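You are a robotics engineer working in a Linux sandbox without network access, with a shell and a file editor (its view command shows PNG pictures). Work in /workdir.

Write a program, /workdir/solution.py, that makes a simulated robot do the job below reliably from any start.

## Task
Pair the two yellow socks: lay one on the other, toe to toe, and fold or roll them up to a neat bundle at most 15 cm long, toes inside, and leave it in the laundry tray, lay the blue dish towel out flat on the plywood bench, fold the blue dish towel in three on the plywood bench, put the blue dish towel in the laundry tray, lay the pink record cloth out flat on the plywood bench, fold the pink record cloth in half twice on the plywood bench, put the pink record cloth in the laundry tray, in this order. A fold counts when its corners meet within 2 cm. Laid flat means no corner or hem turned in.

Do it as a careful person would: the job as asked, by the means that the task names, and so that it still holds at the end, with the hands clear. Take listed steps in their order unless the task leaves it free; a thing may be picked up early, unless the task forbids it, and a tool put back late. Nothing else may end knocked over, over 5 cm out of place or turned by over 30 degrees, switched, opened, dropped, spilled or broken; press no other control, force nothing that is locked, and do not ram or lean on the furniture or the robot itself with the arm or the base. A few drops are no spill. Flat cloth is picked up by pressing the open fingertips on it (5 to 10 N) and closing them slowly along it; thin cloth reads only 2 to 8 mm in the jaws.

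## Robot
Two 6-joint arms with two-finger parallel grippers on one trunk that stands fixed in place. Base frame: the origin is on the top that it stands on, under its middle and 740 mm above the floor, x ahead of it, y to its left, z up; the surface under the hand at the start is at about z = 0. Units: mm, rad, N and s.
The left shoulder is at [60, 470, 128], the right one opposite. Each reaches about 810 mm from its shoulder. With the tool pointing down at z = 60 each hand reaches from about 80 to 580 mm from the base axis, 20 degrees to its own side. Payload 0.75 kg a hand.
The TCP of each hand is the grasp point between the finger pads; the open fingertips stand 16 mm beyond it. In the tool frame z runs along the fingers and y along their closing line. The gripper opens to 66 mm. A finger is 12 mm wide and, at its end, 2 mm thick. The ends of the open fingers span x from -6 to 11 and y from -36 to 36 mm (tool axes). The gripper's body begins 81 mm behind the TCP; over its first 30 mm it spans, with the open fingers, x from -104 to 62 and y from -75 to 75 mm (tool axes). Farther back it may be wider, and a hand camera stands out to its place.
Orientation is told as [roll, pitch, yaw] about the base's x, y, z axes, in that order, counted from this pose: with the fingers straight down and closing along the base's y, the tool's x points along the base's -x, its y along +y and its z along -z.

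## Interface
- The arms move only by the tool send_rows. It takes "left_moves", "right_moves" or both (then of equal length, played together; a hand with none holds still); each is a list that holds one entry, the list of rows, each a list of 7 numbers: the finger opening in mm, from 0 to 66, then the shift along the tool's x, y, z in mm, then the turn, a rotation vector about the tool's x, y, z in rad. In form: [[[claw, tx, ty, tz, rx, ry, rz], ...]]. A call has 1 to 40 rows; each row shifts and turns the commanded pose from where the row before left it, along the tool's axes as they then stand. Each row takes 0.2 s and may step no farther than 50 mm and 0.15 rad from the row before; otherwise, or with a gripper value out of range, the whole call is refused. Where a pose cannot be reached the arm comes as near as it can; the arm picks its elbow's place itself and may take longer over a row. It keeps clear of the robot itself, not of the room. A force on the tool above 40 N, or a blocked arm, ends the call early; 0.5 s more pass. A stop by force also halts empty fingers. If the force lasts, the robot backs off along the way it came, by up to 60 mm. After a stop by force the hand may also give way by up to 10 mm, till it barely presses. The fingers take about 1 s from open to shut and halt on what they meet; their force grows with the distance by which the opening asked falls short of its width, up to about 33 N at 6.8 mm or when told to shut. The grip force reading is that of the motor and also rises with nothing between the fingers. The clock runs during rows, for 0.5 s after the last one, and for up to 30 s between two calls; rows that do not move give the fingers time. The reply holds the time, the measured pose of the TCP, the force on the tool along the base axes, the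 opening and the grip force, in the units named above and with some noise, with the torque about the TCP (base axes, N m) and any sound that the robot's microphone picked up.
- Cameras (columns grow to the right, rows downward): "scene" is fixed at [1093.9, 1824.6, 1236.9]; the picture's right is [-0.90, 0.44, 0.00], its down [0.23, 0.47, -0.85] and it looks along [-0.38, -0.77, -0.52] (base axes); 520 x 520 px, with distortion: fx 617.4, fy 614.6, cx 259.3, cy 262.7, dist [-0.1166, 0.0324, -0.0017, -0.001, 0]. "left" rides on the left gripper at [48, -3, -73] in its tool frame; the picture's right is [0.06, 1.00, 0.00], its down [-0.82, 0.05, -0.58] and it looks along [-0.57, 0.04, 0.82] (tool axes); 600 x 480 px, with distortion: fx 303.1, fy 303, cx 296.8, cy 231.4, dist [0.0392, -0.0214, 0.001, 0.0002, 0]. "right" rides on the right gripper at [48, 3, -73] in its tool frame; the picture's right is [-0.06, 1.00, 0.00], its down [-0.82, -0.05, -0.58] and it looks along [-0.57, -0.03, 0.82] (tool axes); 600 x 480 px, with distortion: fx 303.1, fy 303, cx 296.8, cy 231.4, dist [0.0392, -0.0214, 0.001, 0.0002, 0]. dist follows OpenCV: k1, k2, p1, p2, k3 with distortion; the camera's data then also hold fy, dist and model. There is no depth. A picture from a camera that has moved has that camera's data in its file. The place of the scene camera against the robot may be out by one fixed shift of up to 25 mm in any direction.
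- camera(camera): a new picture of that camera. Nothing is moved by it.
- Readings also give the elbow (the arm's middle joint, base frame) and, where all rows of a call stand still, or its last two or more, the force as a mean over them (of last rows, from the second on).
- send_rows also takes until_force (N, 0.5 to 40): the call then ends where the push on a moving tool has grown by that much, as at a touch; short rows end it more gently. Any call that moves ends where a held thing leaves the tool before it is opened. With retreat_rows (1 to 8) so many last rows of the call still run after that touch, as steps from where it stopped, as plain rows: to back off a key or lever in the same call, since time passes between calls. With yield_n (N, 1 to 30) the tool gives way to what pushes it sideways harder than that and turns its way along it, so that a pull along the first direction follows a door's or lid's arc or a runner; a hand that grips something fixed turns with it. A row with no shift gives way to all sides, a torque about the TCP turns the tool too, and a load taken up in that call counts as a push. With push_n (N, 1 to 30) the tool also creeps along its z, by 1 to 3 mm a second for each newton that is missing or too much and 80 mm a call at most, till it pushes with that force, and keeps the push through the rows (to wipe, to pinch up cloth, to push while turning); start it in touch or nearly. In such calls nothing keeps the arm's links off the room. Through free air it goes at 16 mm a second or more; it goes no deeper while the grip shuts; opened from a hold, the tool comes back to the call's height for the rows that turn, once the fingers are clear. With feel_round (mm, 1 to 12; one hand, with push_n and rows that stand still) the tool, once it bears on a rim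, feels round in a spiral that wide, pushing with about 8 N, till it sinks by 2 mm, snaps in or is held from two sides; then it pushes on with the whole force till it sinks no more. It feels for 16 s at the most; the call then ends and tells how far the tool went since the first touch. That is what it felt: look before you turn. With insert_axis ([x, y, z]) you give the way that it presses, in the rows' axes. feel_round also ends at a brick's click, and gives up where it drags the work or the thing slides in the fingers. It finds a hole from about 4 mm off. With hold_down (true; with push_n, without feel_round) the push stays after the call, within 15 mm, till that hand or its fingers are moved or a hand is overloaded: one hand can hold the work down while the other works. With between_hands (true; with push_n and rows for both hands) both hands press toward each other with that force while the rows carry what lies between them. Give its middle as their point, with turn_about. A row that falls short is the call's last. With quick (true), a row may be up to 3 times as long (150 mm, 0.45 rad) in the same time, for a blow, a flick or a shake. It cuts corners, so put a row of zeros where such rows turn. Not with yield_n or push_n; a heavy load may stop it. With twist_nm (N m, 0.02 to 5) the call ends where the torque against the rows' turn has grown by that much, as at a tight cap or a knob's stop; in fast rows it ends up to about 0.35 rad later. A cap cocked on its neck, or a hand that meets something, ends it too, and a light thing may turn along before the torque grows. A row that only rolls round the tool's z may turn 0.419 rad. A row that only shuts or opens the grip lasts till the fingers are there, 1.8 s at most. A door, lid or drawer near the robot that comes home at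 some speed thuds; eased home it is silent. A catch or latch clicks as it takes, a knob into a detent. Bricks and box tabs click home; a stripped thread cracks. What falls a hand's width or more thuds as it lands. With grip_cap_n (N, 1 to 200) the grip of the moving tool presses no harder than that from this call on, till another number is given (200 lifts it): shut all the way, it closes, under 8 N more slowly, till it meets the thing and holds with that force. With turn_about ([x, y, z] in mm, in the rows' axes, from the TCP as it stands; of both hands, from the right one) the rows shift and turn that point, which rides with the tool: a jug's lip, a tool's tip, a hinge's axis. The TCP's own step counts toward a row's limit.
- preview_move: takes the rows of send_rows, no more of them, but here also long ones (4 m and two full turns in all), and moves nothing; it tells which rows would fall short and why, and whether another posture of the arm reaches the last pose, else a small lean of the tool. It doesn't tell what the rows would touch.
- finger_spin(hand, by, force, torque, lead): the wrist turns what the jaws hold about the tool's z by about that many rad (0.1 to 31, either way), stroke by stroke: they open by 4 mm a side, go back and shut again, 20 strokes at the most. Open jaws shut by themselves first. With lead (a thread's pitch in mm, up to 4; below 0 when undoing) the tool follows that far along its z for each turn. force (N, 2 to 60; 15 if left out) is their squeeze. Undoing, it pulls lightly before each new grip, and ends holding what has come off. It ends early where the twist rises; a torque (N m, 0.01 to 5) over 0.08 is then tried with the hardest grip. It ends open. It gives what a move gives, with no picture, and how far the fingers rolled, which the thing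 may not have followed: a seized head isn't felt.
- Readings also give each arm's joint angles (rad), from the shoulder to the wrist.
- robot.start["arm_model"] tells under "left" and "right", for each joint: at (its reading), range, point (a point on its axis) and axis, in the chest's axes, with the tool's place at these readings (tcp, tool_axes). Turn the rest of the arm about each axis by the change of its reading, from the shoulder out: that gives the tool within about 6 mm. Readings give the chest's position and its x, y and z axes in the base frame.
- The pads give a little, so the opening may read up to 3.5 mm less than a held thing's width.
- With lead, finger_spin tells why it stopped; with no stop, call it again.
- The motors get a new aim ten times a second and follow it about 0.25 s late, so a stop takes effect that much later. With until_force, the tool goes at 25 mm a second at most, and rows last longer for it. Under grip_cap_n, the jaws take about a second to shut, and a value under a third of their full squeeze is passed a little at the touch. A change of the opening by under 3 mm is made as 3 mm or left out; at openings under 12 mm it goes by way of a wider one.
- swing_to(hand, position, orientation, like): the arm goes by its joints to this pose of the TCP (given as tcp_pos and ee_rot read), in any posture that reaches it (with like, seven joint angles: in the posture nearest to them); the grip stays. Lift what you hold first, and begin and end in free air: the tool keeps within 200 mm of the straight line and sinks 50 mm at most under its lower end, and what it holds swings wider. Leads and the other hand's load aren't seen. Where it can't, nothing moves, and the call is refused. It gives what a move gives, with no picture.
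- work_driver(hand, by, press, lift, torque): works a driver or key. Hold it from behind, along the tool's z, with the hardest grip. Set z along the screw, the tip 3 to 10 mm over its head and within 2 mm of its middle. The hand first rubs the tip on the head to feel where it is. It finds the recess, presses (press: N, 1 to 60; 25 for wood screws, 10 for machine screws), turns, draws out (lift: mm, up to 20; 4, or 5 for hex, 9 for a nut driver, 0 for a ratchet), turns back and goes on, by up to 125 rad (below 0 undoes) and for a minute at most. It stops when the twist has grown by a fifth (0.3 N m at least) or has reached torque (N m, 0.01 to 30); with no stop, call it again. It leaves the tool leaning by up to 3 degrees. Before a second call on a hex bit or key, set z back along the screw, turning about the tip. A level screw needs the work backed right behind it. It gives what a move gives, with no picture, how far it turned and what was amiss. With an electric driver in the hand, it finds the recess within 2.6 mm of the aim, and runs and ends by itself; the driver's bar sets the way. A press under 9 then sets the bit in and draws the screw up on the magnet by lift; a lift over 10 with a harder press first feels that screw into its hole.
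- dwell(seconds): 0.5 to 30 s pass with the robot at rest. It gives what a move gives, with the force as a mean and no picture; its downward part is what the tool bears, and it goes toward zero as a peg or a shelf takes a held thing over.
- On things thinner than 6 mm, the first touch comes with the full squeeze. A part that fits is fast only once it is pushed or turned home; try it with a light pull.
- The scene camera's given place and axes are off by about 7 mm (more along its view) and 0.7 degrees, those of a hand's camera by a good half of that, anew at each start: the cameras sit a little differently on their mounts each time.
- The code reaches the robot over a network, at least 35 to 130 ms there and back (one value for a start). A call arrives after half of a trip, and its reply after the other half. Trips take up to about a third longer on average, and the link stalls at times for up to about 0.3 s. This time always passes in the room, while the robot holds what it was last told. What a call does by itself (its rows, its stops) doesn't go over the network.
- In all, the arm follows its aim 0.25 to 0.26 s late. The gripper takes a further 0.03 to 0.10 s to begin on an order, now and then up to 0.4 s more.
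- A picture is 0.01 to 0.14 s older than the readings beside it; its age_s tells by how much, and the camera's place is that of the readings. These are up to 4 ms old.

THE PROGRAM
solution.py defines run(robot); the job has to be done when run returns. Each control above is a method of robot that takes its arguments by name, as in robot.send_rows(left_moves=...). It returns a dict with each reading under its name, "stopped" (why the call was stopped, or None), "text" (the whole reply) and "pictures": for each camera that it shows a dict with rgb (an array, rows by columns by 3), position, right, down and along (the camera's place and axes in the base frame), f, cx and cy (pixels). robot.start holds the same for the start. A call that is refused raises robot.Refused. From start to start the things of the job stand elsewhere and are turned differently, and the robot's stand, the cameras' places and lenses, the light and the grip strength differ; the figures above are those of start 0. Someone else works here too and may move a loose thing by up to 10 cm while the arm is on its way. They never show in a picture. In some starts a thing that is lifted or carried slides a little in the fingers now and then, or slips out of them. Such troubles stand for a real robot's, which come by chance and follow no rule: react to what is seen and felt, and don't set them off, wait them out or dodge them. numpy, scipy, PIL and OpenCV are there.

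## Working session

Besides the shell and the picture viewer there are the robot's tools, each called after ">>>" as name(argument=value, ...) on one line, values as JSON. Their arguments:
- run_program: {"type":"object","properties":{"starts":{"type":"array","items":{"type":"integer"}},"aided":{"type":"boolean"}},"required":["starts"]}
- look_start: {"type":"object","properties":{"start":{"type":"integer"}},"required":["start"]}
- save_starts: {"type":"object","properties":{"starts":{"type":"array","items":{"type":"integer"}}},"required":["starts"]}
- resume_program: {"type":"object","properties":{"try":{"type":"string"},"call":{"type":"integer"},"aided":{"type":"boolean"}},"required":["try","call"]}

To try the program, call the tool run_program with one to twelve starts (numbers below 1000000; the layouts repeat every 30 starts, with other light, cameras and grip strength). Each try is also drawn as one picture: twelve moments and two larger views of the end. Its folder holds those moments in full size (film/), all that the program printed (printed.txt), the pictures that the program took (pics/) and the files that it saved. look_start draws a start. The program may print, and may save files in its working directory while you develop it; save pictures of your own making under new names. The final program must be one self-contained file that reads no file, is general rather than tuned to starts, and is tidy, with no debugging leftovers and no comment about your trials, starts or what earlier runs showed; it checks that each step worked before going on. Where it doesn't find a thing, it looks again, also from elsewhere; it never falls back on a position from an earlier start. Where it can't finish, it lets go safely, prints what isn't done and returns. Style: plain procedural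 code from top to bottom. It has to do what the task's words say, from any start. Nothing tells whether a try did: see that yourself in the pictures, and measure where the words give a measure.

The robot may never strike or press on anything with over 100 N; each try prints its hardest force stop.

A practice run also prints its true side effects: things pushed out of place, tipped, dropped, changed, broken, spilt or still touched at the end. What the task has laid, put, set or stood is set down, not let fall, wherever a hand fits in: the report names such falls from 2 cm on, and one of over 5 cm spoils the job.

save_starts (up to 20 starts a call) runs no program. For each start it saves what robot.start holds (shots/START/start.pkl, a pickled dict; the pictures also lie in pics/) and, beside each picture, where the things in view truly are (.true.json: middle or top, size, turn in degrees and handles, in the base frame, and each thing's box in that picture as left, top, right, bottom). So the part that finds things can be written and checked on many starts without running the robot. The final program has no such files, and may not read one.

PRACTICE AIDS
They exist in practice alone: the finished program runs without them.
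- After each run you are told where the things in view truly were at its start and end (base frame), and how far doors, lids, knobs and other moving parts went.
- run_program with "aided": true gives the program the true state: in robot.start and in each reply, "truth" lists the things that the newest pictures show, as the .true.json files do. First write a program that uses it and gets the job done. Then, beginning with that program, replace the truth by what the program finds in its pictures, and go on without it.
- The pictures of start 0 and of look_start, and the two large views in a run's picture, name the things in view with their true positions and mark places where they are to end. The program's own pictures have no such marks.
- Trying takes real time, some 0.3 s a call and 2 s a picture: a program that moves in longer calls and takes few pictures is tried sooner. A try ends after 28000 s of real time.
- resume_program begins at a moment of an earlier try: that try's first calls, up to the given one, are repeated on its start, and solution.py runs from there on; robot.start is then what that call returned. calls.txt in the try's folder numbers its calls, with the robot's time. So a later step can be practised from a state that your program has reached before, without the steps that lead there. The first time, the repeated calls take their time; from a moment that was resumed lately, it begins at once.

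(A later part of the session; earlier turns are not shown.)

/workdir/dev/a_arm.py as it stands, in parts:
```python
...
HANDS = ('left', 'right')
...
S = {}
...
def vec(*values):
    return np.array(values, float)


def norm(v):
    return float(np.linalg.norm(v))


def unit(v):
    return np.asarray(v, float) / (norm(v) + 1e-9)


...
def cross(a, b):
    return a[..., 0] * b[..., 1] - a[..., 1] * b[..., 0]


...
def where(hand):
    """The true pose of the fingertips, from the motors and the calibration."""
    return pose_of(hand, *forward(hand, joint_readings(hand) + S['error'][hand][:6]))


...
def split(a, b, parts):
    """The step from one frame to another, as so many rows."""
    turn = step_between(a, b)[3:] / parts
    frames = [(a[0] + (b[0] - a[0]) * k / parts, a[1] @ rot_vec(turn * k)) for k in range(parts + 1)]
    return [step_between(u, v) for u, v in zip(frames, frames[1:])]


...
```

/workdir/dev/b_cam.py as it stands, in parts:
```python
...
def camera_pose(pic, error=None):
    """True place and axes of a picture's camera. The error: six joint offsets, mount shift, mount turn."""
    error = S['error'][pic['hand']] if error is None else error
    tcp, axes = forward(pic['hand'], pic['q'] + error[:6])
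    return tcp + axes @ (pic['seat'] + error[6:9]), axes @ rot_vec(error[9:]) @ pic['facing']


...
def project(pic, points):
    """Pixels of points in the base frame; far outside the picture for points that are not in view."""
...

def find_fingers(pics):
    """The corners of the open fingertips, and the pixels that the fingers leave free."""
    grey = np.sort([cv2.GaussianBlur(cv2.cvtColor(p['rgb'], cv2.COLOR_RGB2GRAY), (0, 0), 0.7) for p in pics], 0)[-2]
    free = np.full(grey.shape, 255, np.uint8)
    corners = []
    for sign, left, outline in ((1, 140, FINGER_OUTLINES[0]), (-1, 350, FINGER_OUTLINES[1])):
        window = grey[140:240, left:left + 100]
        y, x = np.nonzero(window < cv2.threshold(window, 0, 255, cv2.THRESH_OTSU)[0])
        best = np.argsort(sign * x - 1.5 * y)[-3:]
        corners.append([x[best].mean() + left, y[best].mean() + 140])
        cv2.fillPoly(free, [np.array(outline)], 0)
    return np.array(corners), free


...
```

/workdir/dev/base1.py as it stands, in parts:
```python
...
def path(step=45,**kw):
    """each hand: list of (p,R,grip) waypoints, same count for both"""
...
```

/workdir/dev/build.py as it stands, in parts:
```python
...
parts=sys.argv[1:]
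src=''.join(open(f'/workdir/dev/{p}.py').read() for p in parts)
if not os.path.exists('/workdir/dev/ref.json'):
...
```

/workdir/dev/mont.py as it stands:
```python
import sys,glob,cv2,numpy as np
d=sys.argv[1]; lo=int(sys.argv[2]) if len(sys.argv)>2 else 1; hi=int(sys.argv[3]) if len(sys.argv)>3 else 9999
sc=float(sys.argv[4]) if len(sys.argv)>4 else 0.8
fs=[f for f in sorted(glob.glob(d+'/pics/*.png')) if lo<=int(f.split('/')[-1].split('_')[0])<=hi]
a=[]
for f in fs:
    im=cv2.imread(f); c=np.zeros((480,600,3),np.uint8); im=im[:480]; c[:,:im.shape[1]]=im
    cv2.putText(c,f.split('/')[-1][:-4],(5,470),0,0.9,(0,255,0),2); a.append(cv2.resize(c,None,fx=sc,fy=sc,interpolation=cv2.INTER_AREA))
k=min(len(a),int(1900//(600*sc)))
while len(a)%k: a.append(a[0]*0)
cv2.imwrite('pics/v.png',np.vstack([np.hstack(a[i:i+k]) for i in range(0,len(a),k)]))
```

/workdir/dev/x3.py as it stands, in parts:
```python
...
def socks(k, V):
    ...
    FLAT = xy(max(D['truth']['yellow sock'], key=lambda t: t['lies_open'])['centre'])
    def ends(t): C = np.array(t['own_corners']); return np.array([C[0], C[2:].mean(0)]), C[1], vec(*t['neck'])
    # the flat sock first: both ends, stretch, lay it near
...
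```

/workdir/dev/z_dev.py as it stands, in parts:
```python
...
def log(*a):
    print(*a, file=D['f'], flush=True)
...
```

```bash
cd /workdir; python3 dev/mont.py runs/009_start3 24 90 0.5; for s in 2 5 11 14; do echo == $s; grep -E "RES pinch|RES stop|GiveUp" runs/009_start$s/log.txt | sed 's/\.0\b//g; s/array//g' | cut -c1-235; done
```

```text
== 2
RES pinch 50 0 {'left': 'err=[ 2. -2.] z=2/-6 F=13.1 slide=[1. 2.] 3.5/8.9 dt=5.8 -> 3.5/8.2 ', 'right': 'err=[2. 1.] z=3/-6 F=12.3 slide=[0. 2.] 3.8/11.7 dt=5.8 -> 3.8/10.2 '}
RES pinch 50 0 {'left': 'err=[ 3. -3.] z=4/-6 F=25.3 slide=[5. 1.] 5.4/33 dt=2.3 -> 5.1/32.7 '}
RES pinch 50 0 {'right': 'err=[5. 4.] z=6/-6 F=13.6 slide=[4. 1.] 6.4/16 dt=5.6 -> 6.1/15.3 '}
RES pinch 50 0 {'left': 'err=[ 2. -1.] z=2/-6 F=15.3 slide=[-0.  0.] 3.8/12.8 dt=5.6 -> 3.8/11.7 '}
RES pinch 50 0 {'right': 'err=[ 3. -0.] z=3/-6 F=10.8 slide=[0. 4.] 3.8/12.3 dt=5.6 -> 3.8/12.4 '}
== 5
RES pinch 50 1 {'left': 'err=[ 2. -0.] z=5/-6 F=14.3 slide=[6. 7.] 3/16.5 dt=6.7 -> 2.7/16.2 ', 'right': 'err=[ 1. -1.] z=-0/-6 F=12 slide=[-0.  0.] 3.4/22.5 dt=6.7 -> 3.4/22.4 '}
RES pinch 50 1 {'left': 'err=[ 2. -6.] z=7/-6 F=29.4 slide=[-3. -4.] 8/16.2 dt=3.1 -> 6.8/13.5 '}
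RES pinch 50 1 {'right': 'err=[1. 1.] z=3/-6 F=13.9 slide=[-20.   6.] 4.6/15.2 dt=3 -> 4.6/14.4 '}
RES pinch 50 1 {'left': 'err=[ 5. -3.] z=8/-6 F=19.6 slide=[-9. -5.] 4.6/14.1 dt=2.4 -> 3.4/22.2 '}
RES pinch 50 1 {'left': 'err=[ 4. -2.] z=4/-6 F=14.3 slide=[6. 5.] 6.1/3.2 dt=7.6 -> 3/22.6 '}
== 11
RES pinch 36 3 {'left': 'err=[ 2. -1.] z=1/-6 F=16.2 slide=[-0. -2.] 2.3/33 dt=2.4 -> 2.3/32.9 ', 'right': 'err=[3. 1.] z=1/-6 F=15.5 slide=[-1.  2.] 3/29.1 dt=2.4 -> 3/28.5 '}
RES pinch 50 3 {'left': 'err=[ 3. -4.] z=5/-6 F=30.6 slide=[-3. -4.] 8.4/11.3 dt=8 -> 8/11.1 '}
RES pinch 36 3 {'right': 'err=[ 2. -0.] z=7/-6 F=6.4 slide=[ 9. -1.] 7.2/5 dt=6.4 -> 4.6/33.5 '}
RES pinch 36 3 {'left': 'err=[ 2. -5.] z=6/-6 F=10.4 slide=[-2. -1.] 7.2/4 dt=6.4 -> 4.6/33.7 '}
RES pinch 36 3 {'left': 'err=[ 2. -1.] z=1/-6 F=15.5 slide=[-2. -3.] 2.3/30.2 dt=2 -> 2.3/29.4 '}
== 14
RES pinch 66 0 {'left': 'err=[ 4. -1.] z=5/-6 F=19 slide=[-2. -4.] 3.8/32.8 dt=5.8 -> 3.8/32.2 ', 'right': 'err=[ 3. -0.] z=1/-6 F=13.3 slide=[-5.  4.] 5.1/6.6 dt=5.8 -> 5.1/6.9 '}
RES pinch 50 0 {'left': 'err=[ 4. -4.] z=8/-6 F=6.7 slide=[2. 0.] 4.8/33.3 dt=1.3 -> 4.5/33 '}
RES pinch 66 0 {'right': 'err=[2. 2.] z=-2/-6 F=13.6 slide=[ 4. -1.] 3.8/33.1 dt=2.2 -> 3.8/33.1 '}
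RES pinch 66 0 {'left': 'err=[ 2. -4.] z=6/-6 F=20.3 slide=[10.  1.] 3.8/33.2 dt=2.5 -> 3.5/32.3 '}
RES pinch 66 0 {'left': 'err=[ 1. -2.] z=5/-6 F=21.9 slide=[ 0. -4.] 3.8/32.7 dt=2.4 -> 3.8/32.9 '}
```

View /workdir/pics/v.png

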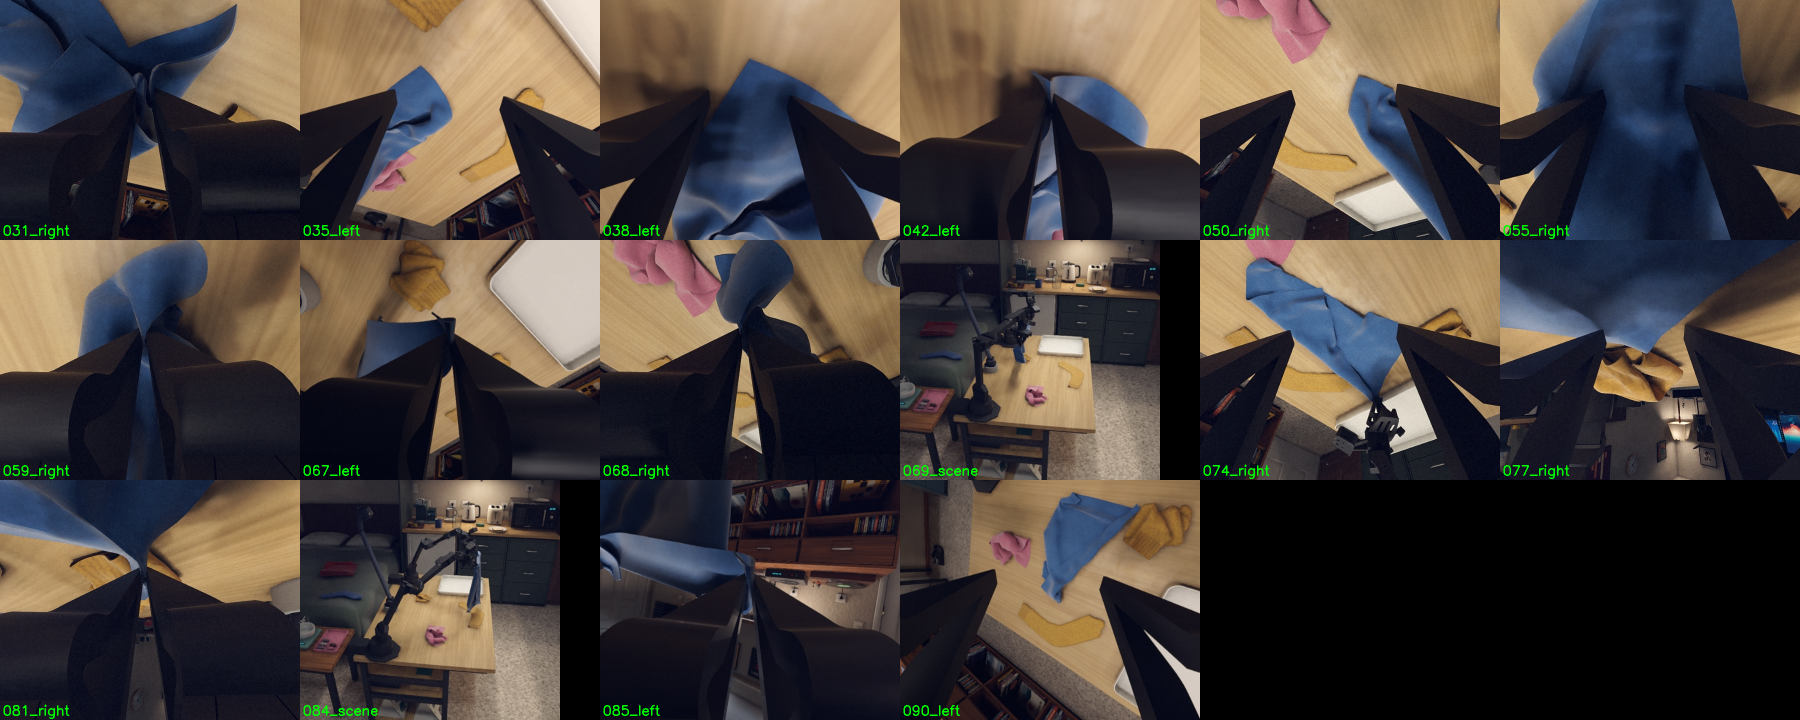

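```bash
cd /workdir; python3 - <<'E'
import cv2,glob,numpy as np
rows=[]
for s in (2,5,11,14):
    fs=sorted(glob.glob(f'runs/009_start{s}/pics/*.png'))[17:]
    names=[f.split('/')[-1][:-4] for f in fs]
    if s==2: print(names)
    pick=[fs[i] for i in (0,2,7,8,10,11,14,15,18,19,20,21,22) if i<len(fs)]
    pick=[fs[i] for i in (0,2,7,10,14,18,21,22) if i<len(fs)]
    r=[]
    for f in pick:
        im=cv2.imread(f)[:300,:600]; c=np.zeros((300,600,3),np.uint8); c[:,:im.shape[1]]=im; cv2.putText(c,f'{s} '+f.split('/')[-1][:-4],(5,290),0,0.9,(0,255,0),2); r.append(cv2.resize(c,None,fx=0.75,fy=0.75,interpolation=cv2.INTER_AREA))
    while len(r)<8: r.append(r[0]*0)
    rows+= [np.hstack(r[:4]),np.hstack(r[4:])]
cv2.imwrite('pics/v.png',np.vstack(rows))
E
```

```text
['027_left', '028_right', '032_left', '033_right', '035_scene', '036_left', '041_left', '042_right', '050_left', '052_scene', '057_left', '058_right', '066_right', '069_scene', '074_left', '075_right', '083_left', '086_scene', '091_left', '092_right', '100_right', '105_left', '106_right']
```

View /workdir/pics/v.png

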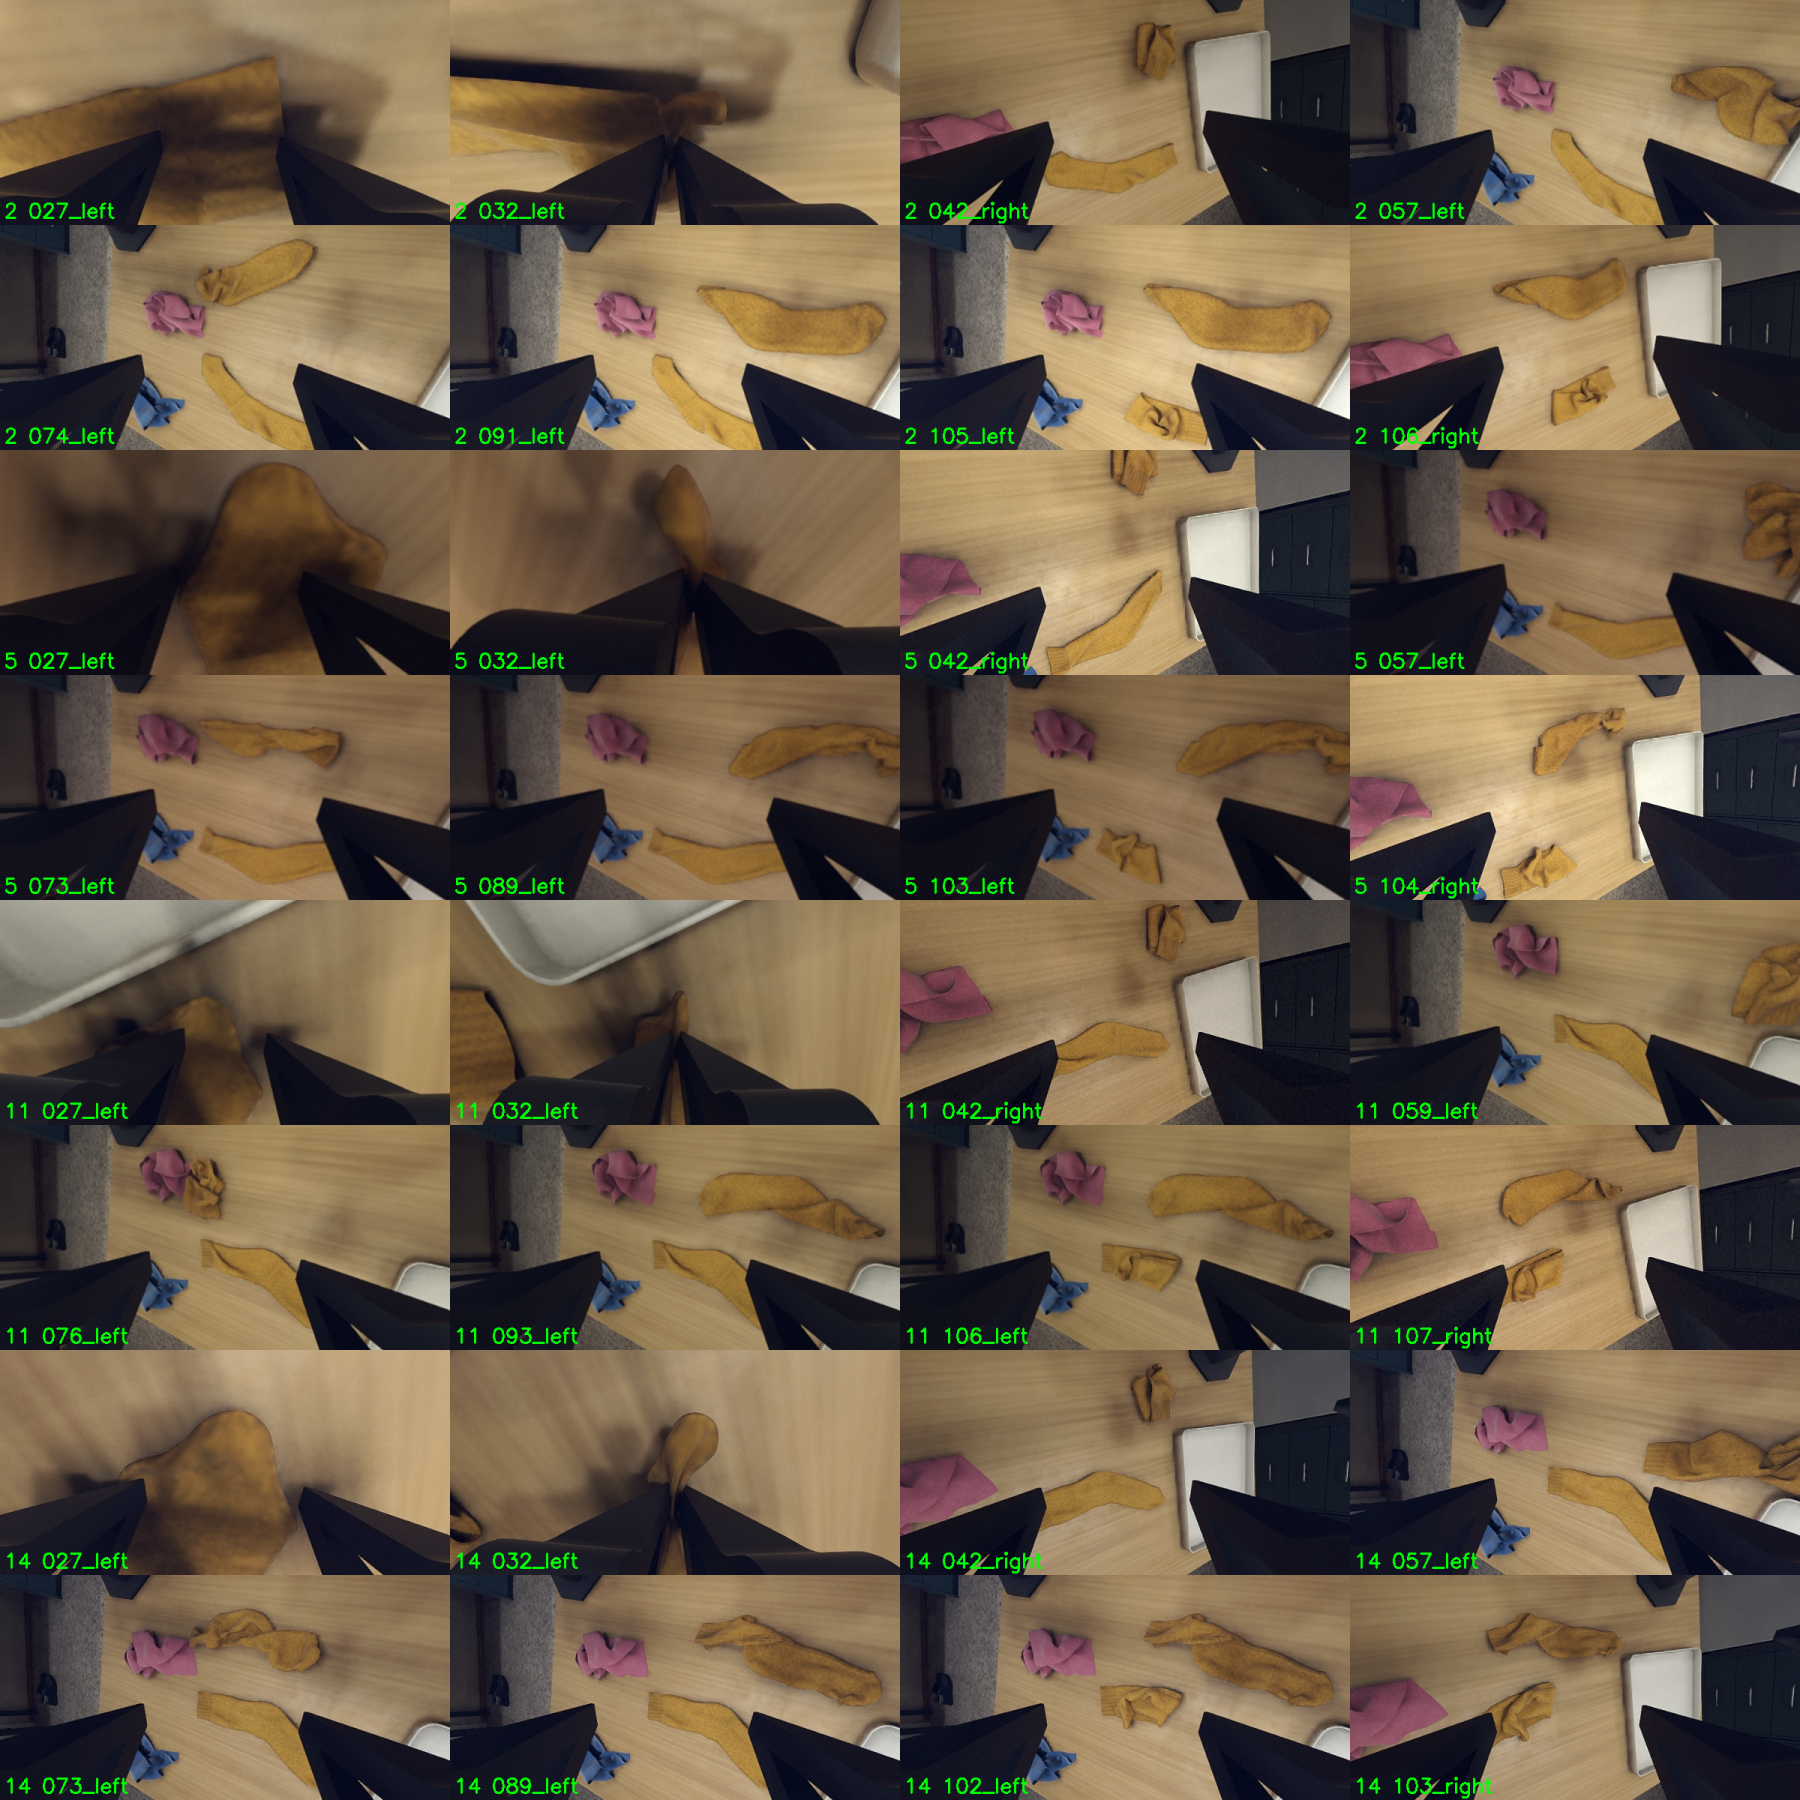

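```bash
cd /workdir; cat > dev/off.py <<'E'
"""offline helpers: load the parts and saved pictures"""
import pickle,glob,cv2,numpy as np,os
def parts(*names):
    G={'trace_move':lambda*a:0,'trace_snap':lambda*a:0,'log':print,'show':lambda*a,**k:0}
    for n in names: exec(compile(open(f'/workdir/dev/{n}.py').read(),n,'exec'),G)
    return G
def load(G,f):
    d=pickle.load(open(f,'rb'))
    for p in d['pics']: p['rgb']=cv2.imdecode(p['rgb'],1)
    G['S'].update(d['S']); return d
def tile(ims,k,name='/workdir/pics/v.png',rgb=True):
    h=max(i.shape[0] for i in ims); w=max(i.shape[1] for i in ims); a=[]
    for i in ims:
        c=np.zeros((h,w,3),np.uint8); c[:i.shape[0],:i.shape[1]]=i if i.ndim==3 else i[...,None]; a.append(c)
    while len(a)%k: a.append(a[0]*0)
    im=np.vstack([np.hstack(a[i:i+k]) for i in range(0,len(a),k)]); cv2.imwrite(name,im[...,::-1] if rgb else im)
E
cat > /tmp/c.py <<'E'
import sys; sys.path.insert(0,'/workdir/dev')
from off import *
G=parts('a_arm','b_cam'); np.set_printoptions(precision=2,suppress=True,linewidth=200)
ims=[]
X,Y=np.meshgrid(np.arange(120,640,3.),np.arange(-520,620,3.),indexing='ij'); P=np.dstack([X,Y,0*X])
for s in (0,1,2,3,4,5,9,10,11,12,13,14):
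    d=load(G,f'runs/009_start{s}/v001_survey.pkl')
    for h in ('left','right'):
        H=np.zeros((200,200)); W=[]; ps=[p for p in d['pics'] if p['hand']==h]; free=G['find_fingers'](ps)[1]
        for p in ps:
            u,v=G['project'](p,P); ok=cv2.remap(free,u,v,cv2.INTER_NEAREST)>0
            c=cv2.remap(cv2.GaussianBlur(p['rgb'].astype(np.float32),(0,0),0.8),u,v,cv2.INTER_LINEAR)[ok]+2
            c=c[c.max(1)>45]
            uv=np.log(c[:,[0,2]]/c[:,1:2]); m=np.median(uv,0); W.append(np.r_[m,np.median(c[:,1])])
            H+=np.histogram2d(uv[:,0],uv[:,1],200,[[-1,1],[-1.3,0.9]])[0]
        W=np.array(W); print(s,h,W.mean(0),W.std(0))
        im=cv2.applyColorMap((255*np.log1p(H)/np.log1p(H.max())).astype(np.uint8),cv2.COLORMAP_JET); im=cv2.resize(im,(300,300)); cv2.putText(im,f'{s}{h[0]}',(5,20),0,0.7,(255,255,255),2); ims.append(im)
tile(ims,6,rgb=False)
E
python3 /tmp/c.py
```

```text
0 left [  0.12  -0.23 177.81] [ 0.06  0.12 25.3 ]
0 right [  0.18  -0.3  163.97] [0.01 0.02 9.75]
1 left [  0.12  -0.28 157.38] [ 0.06  0.12 16.24]
1 right [  0.2   -0.36 143.07] [0.01 0.02 6.7 ]
2 left [  0.11  -0.23 168.74] [0.06 0.11 9.58]
2 right [  0.18  -0.34 145.21] [0.   0.01 8.82]
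3 left [  0.15  -0.23 160.26] [ 0.06  0.12 24.77]
3 right [  0.17  -0.3  155.32] [0.01 0.02 9.97]
4 left [  0.18  -0.31 138.33] [ 0.05  0.09 11.32]
4 right [  0.18  -0.33 135.23] [ 0.    0.01 10.84]
5 left [  0.15  -0.21 123.59] [ 0.08  0.13 18.73]
5 right [  0.16  -0.33 150.43] [ 0.01  0.02 11.2 ]
9 left [  0.1   -0.21 185.04] [ 0.05  0.11 21.84]
9 right [  0.17  -0.31 155.13] [ 0.01  0.01 15.98]
10 left [  0.15  -0.23 169.6 ] [ 0.07  0.13 24.2 ]
10 right [  0.17  -0.33 142.61] [ 0.    0.02 11.44]
11 left [  0.1   -0.25 138.85] [ 0.07  0.13 17.75]
11 right [  0.19  -0.35 134.08] [0.   0.02 9.35]
12 left [  0.2   -0.28 155.79] [ 0.07  0.12 19.49]
12 right [  0.2   -0.32 148.12] [ 0.01  0.02 12.46]
13 left [  0.18  -0.29 156.09] [ 0.06  0.11 10.75]
13 right [  0.22  -0.35 140.27] [0.01 0.01 7.62]
14 left [  0.09  -0.17 161.4 ] [ 0.08  0.13 24.34]
14 right [  0.16  -0.28 146.29] [0.   0.02 8.26]
```

View /workdir/pics/v.png

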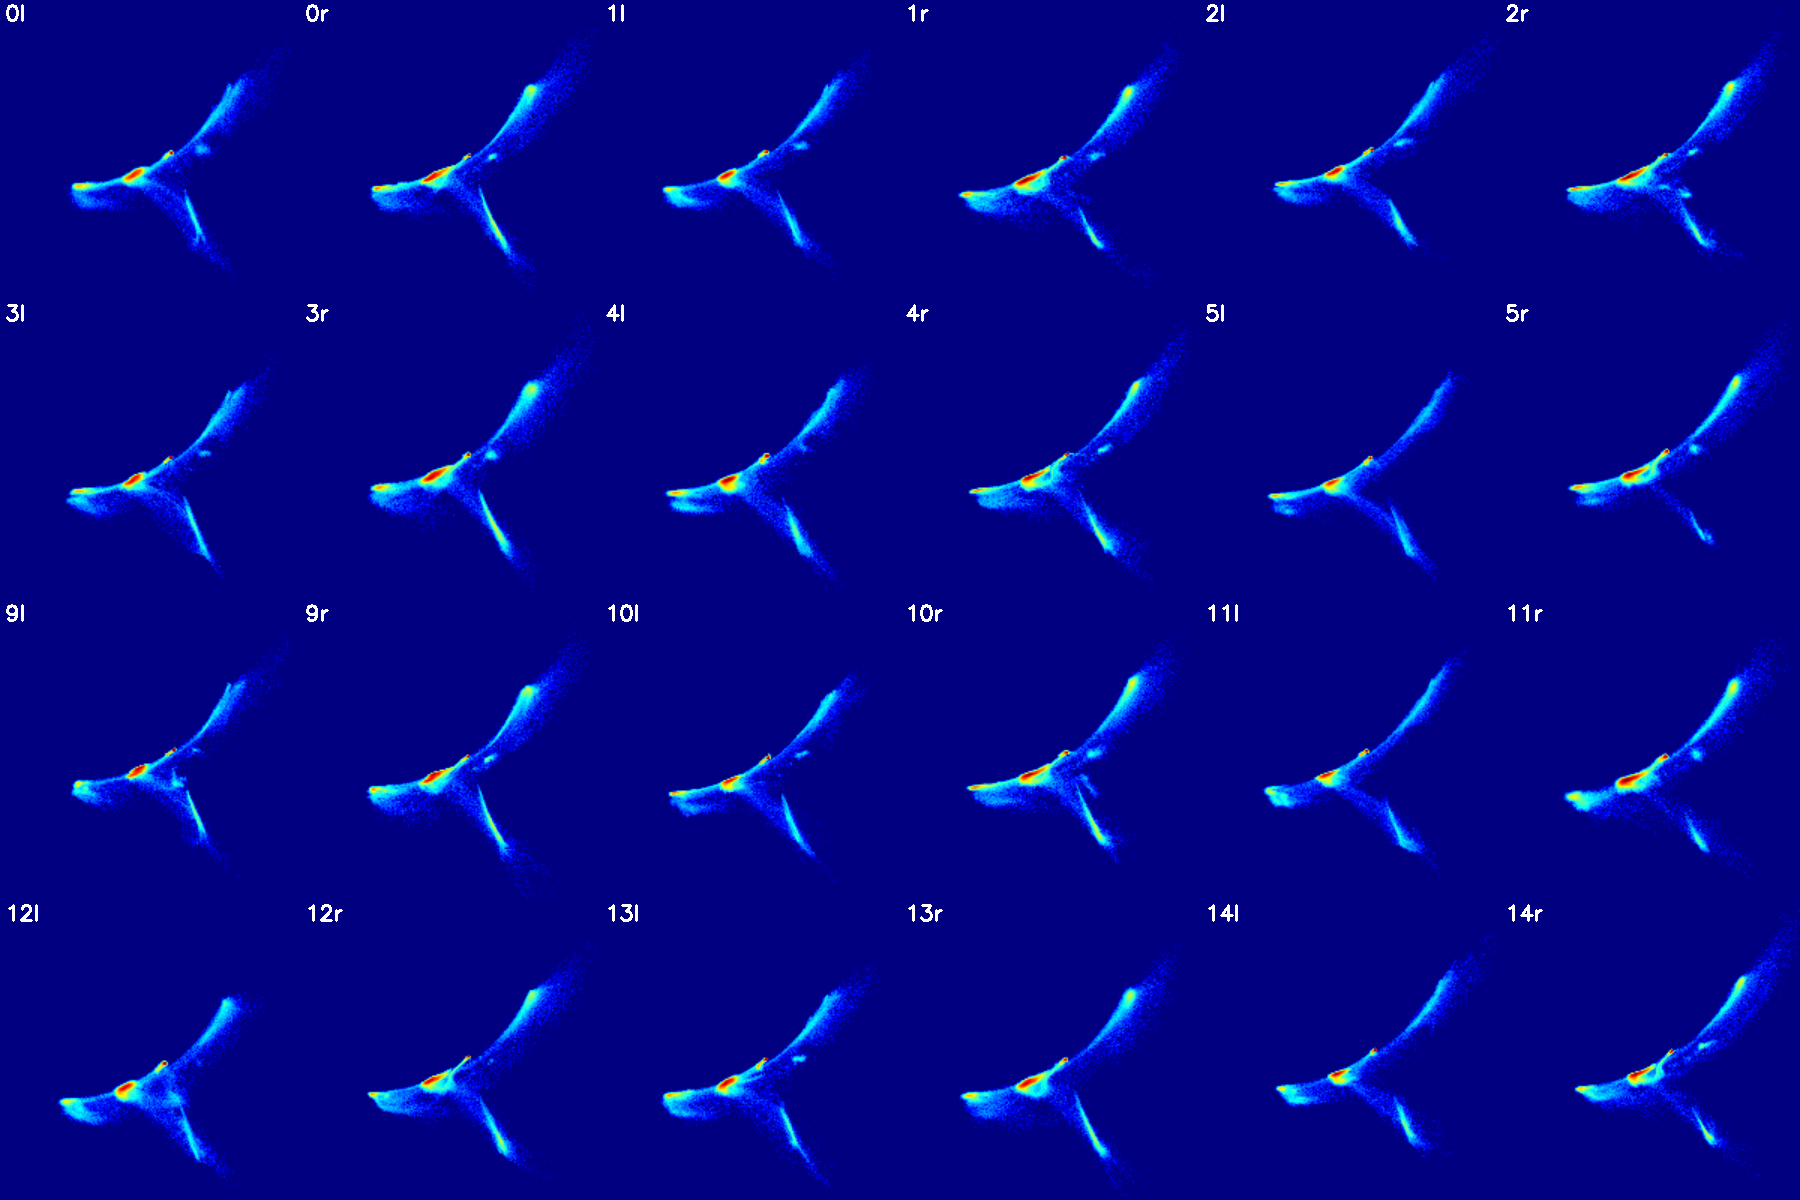

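```bash
cd /workdir; cat > dev/d_see.py <<'E'

# ---------------------------------------------------------------- seeing things on the bench

CELL = 2.0
ORIGIN = vec(-40, -600)
GRID = np.stack(np.meshgrid(np.arange(410) * CELL + ORIGIN[0], np.arange(650) * CELL + ORIGIN[1], indexing='ij'), -1)


def cell_of(xy):
    index = np.round((np.asarray(xy)[..., :2] - ORIGIN) / CELL).astype(int)
    return np.clip(index[..., 0], 0, GRID.shape[0] - 1), np.clip(index[..., 1], 0, GRID.shape[1] - 1)


def warped(pic, height):
    """A picture as seen from above on a level plane, and how well each cell is seen."""
    u, v = project(pic, np.dstack([GRID, np.full(GRID.shape[:2], height)]))
    rgb = cv2.remap(cv2.GaussianBlur(pic['rgb'].astype(np.float32), (0, 0), 0.7), u, v, cv2.INTER_LINEAR) + 2
    room = cv2.distanceTransform(np.pad(S['free'][pic['hand']][1:-1, 1:-1], 1), cv2.DIST_L2, 3)
    place = camera_pose(pic)[0]
    far = ((GRID - place[:2]) ** 2).sum(-1) + (place[2] - height) ** 2
    return rgb, np.minimum(cv2.remap(room, u, v, cv2.INTER_LINEAR) / 25, 1) ** 2 * (300 * place[2] / far) ** 4


def learn_wood(pics):
    """The tint of the bench in each camera; all colours are judged against it."""
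    S['wood'] = {}
    middle = (np.abs(GRID - [350, -50]) < [200, 280]).all(-1)
    for hand in HANDS:
        views = [warped(p, 0) for p in pics if p['hand'] == hand]
        rgb = np.concatenate([view[middle & (weight > 0)] for view, weight in views])
        S['wood'][hand] = np.median(np.log(rgb[:, ::2] / rgb[:, 1:2]), 0)


def likeness(rgb, hand, colour):
    """Above zero where the colour is seen."""
    red, blue = np.moveaxis(np.log(rgb[..., ::2] / rgb[..., 1:2]) - S['wood'][hand], -1, 0)
    score = {'yellow': np.minimum(-blue - 0.23, 0.45 - np.abs(red - 0.1)),
             'blue': np.minimum(-red - 0.33, blue - 0.2),
             'pink': np.minimum(red + 0.6 * blue - 0.28, np.minimum(red, blue - 0.05)),
             'white': np.minimum(0.14 - np.abs(blue - 0.28), 0.14 - np.abs(red + 0.16))}[colour]
    return np.clip(score, -0.15, 0.15)


def top_view(pics, colour, height=2.0):
    """Where on the bench the pictures show a colour, and where they show anything."""
    total, sure = np.zeros(GRID.shape[:2]), np.zeros(GRID.shape[:2])
    for pic in pics:
        rgb, weight = warped(pic, height)
        score = likeness(rgb, pic['hand'], colour)
        bright = rgb.max(-1)
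        weight = weight * ((bright > 62) | ((bright > 28) & (score > 0.1) & (colour != 'white')))
        total += weight * score
        sure += weight
    known = sure > 1e-5
    score = cv2.GaussianBlur(np.where(known, total / (sure + 1e-12), -0.05), (0, 0), 0.8)
    return ndimage.binary_fill_holes(ndimage.binary_opening(score > 0, iterations=1)), known


def shape_of(mask, known):
    """The outline of a patch, counterclockwise with a point every 2 mm, and which of it is truly seen."""
    line = max(cv2.findContours(mask.astype(np.uint8), cv2.RETR_EXTERNAL, cv2.CHAIN_APPROX_NONE)[0], key=len)[:, 0, ::-1]
    line = ndimage.gaussian_filter1d(line * CELL + ORIGIN, 1.0, axis=0, mode='wrap')
    if cross(line, np.roll(line, -1, 0)).sum() < 0:
        line = line[::-1]
    closed = np.vstack([line, line[:1]])
    run = np.r_[0, np.cumsum(np.linalg.norm(np.diff(closed, axis=0), axis=1))]
    line = np.stack([np.interp(np.arange(0, run[-1], 2.0), run, closed[:, k]) for k in (0, 1)], 1)
    hidden = ndimage.binary_dilation(ndimage.binary_opening(~known & ~mask, iterations=2), iterations=4)
    return dict(mask=mask, known=known, line=line, seen=~hidden[cell_of(line)],
                area=mask.sum() * CELL ** 2, centre=GRID[mask].mean(0))


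def patches(pics, colour, height=2.0, least=1500):
    """The patches of a colour on the bench, the largest first."""
    mask, known = top_view(pics, colour, height)
    labels, count = ndimage.label(mask)
    sizes = np.bincount(labels.ravel(), minlength=count + 1)[1:] * CELL ** 2
    return [shape_of(labels == k + 1, known) for k in np.argsort(-sizes) if sizes[k] >= least]


def line_through(points):
    """The middle and direction (first point toward last) of a line fit, and the largest miss."""
    middle = points.mean(0)
    way = np.linalg.svd(points - middle, full_matrices=False)[2][0]
    way = way * np.sign(way @ (points[-1] - points[0]))
    return middle, way, float(np.abs(cross(points - middle, way)).max())


def corners_of(shape):
    """The points where an outline turns sharply; the lower its flaw, the more one is like a cloth's corner."""
    line, count = shape['line'], len(shape['line'])
    before, after = line - np.roll(line, 12, 0), np.roll(line, -12, 0) - line
    turn = np.arctan2(cross(before, after), (before * after).sum(1))
    found = []
    for i in np.nonzero((turn > 0.7) & (turn == ndimage.maximum_filter1d(turn, 25, mode='wrap')))[0]:
        if not shape['seen'][(i + np.arange(-6, 7)) % count].all():
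            continue
        (a, back, rough_a), (b, ahead, rough_b) = (line_through(line[(i + s * np.arange(4, 21)) % count]) for s in (-1, 1))
        angle = np.arctan2(cross(ahead, back), ahead @ back) % (2 * np.pi)
        meet = a + back * cross(b - a, ahead) / cross(back, ahead) if 0.3 < angle < 2.8 else line[i]
        blunt = np.linalg.norm(line - meet, axis=1).min()
        found.append(dict(at=meet if blunt < 7 else line[i], index=i, hems=(ahead, back), inward=unit(ahead + back), angle=angle,
                          flaw=abs(angle - np.pi / 2) / 0.25 + max(blunt - 3, 0) / 3 + (rough_a + rough_b) / 4))
    return found
E
cat >> dev/off.py <<'E'
def mosaic(G,pics,z=2.):
    t=0;w=0
    for p in pics:
        rgb,wt=G['warped'](p,z); t=t+rgb*wt[...,None]; w=w+wt
    return np.ascontiguousarray(np.clip(t/(w[...,None]+1e-12),0,255).astype(np.uint8))
def px(G,p,k=1): 
    q=((np.asarray(p)[...,:2]-G['ORIGIN'])/G['CELL']+0.5)*k-0.5; return np.round(q[...,::-1]).astype(np.int32)
def free(G):
    f=np.full((480,600),255,np.uint8)
    for o in G['FINGER_OUTLINES']: cv2.fillPoly(f,[np.array(o)],0)
    G['S']['free']=dict(left=f,right=f)
E
cat > /tmp/c.py <<'E'
import sys,time; sys.path.insert(0,'/workdir/dev')
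from off import *
G=parts('a_arm','b_cam','d_see'); free(G)
ims=[]
for s in (0,1,3,4,5,9,10,11,12):
    d=load(G,f'runs/009_start{s}/v001_survey.pkl'); t=time.time(); G['learn_wood'](d['pics']); t1=time.time()
    im=mosaic(G,d['pics'])
    for col,c in (('yellow',(255,0,0)),('blue',(0,255,255)),('pink',(0,255,0)),('white',(0,0,255))):
        for sh in G['patches'](d['pics'],col):
            cv2.polylines(im,[px(G,sh['line'])],True,c,1)
            if col in('blue','pink'):
                for k in G['corners_of'](sh): cv2.putText(im,f"{k['flaw']:.1f}",tuple(px(G,k['at']).tolist()),0,0.4,(0,0,0),1)
    for n,v in d['truth'].items():
        for t_ in v:
            for c in t_.get('own_corners',[]): cv2.circle(im,tuple(px(G,c).tolist()),2,(255,255,255),-1)
    ims.append(im); print(s,round(t1-t,2),round(time.time()-t1,2))
tile(ims,3)
E
python3 /tmp/c.py
```

```text
0 0.28 1.88
1 0.26 1.87
3 0.25 1.86
4 0.26 1.93
5 0.27 1.93
9 0.26 1.95
10 0.27 1.95
11 0.28 1.99
12 0.26 1.93
```

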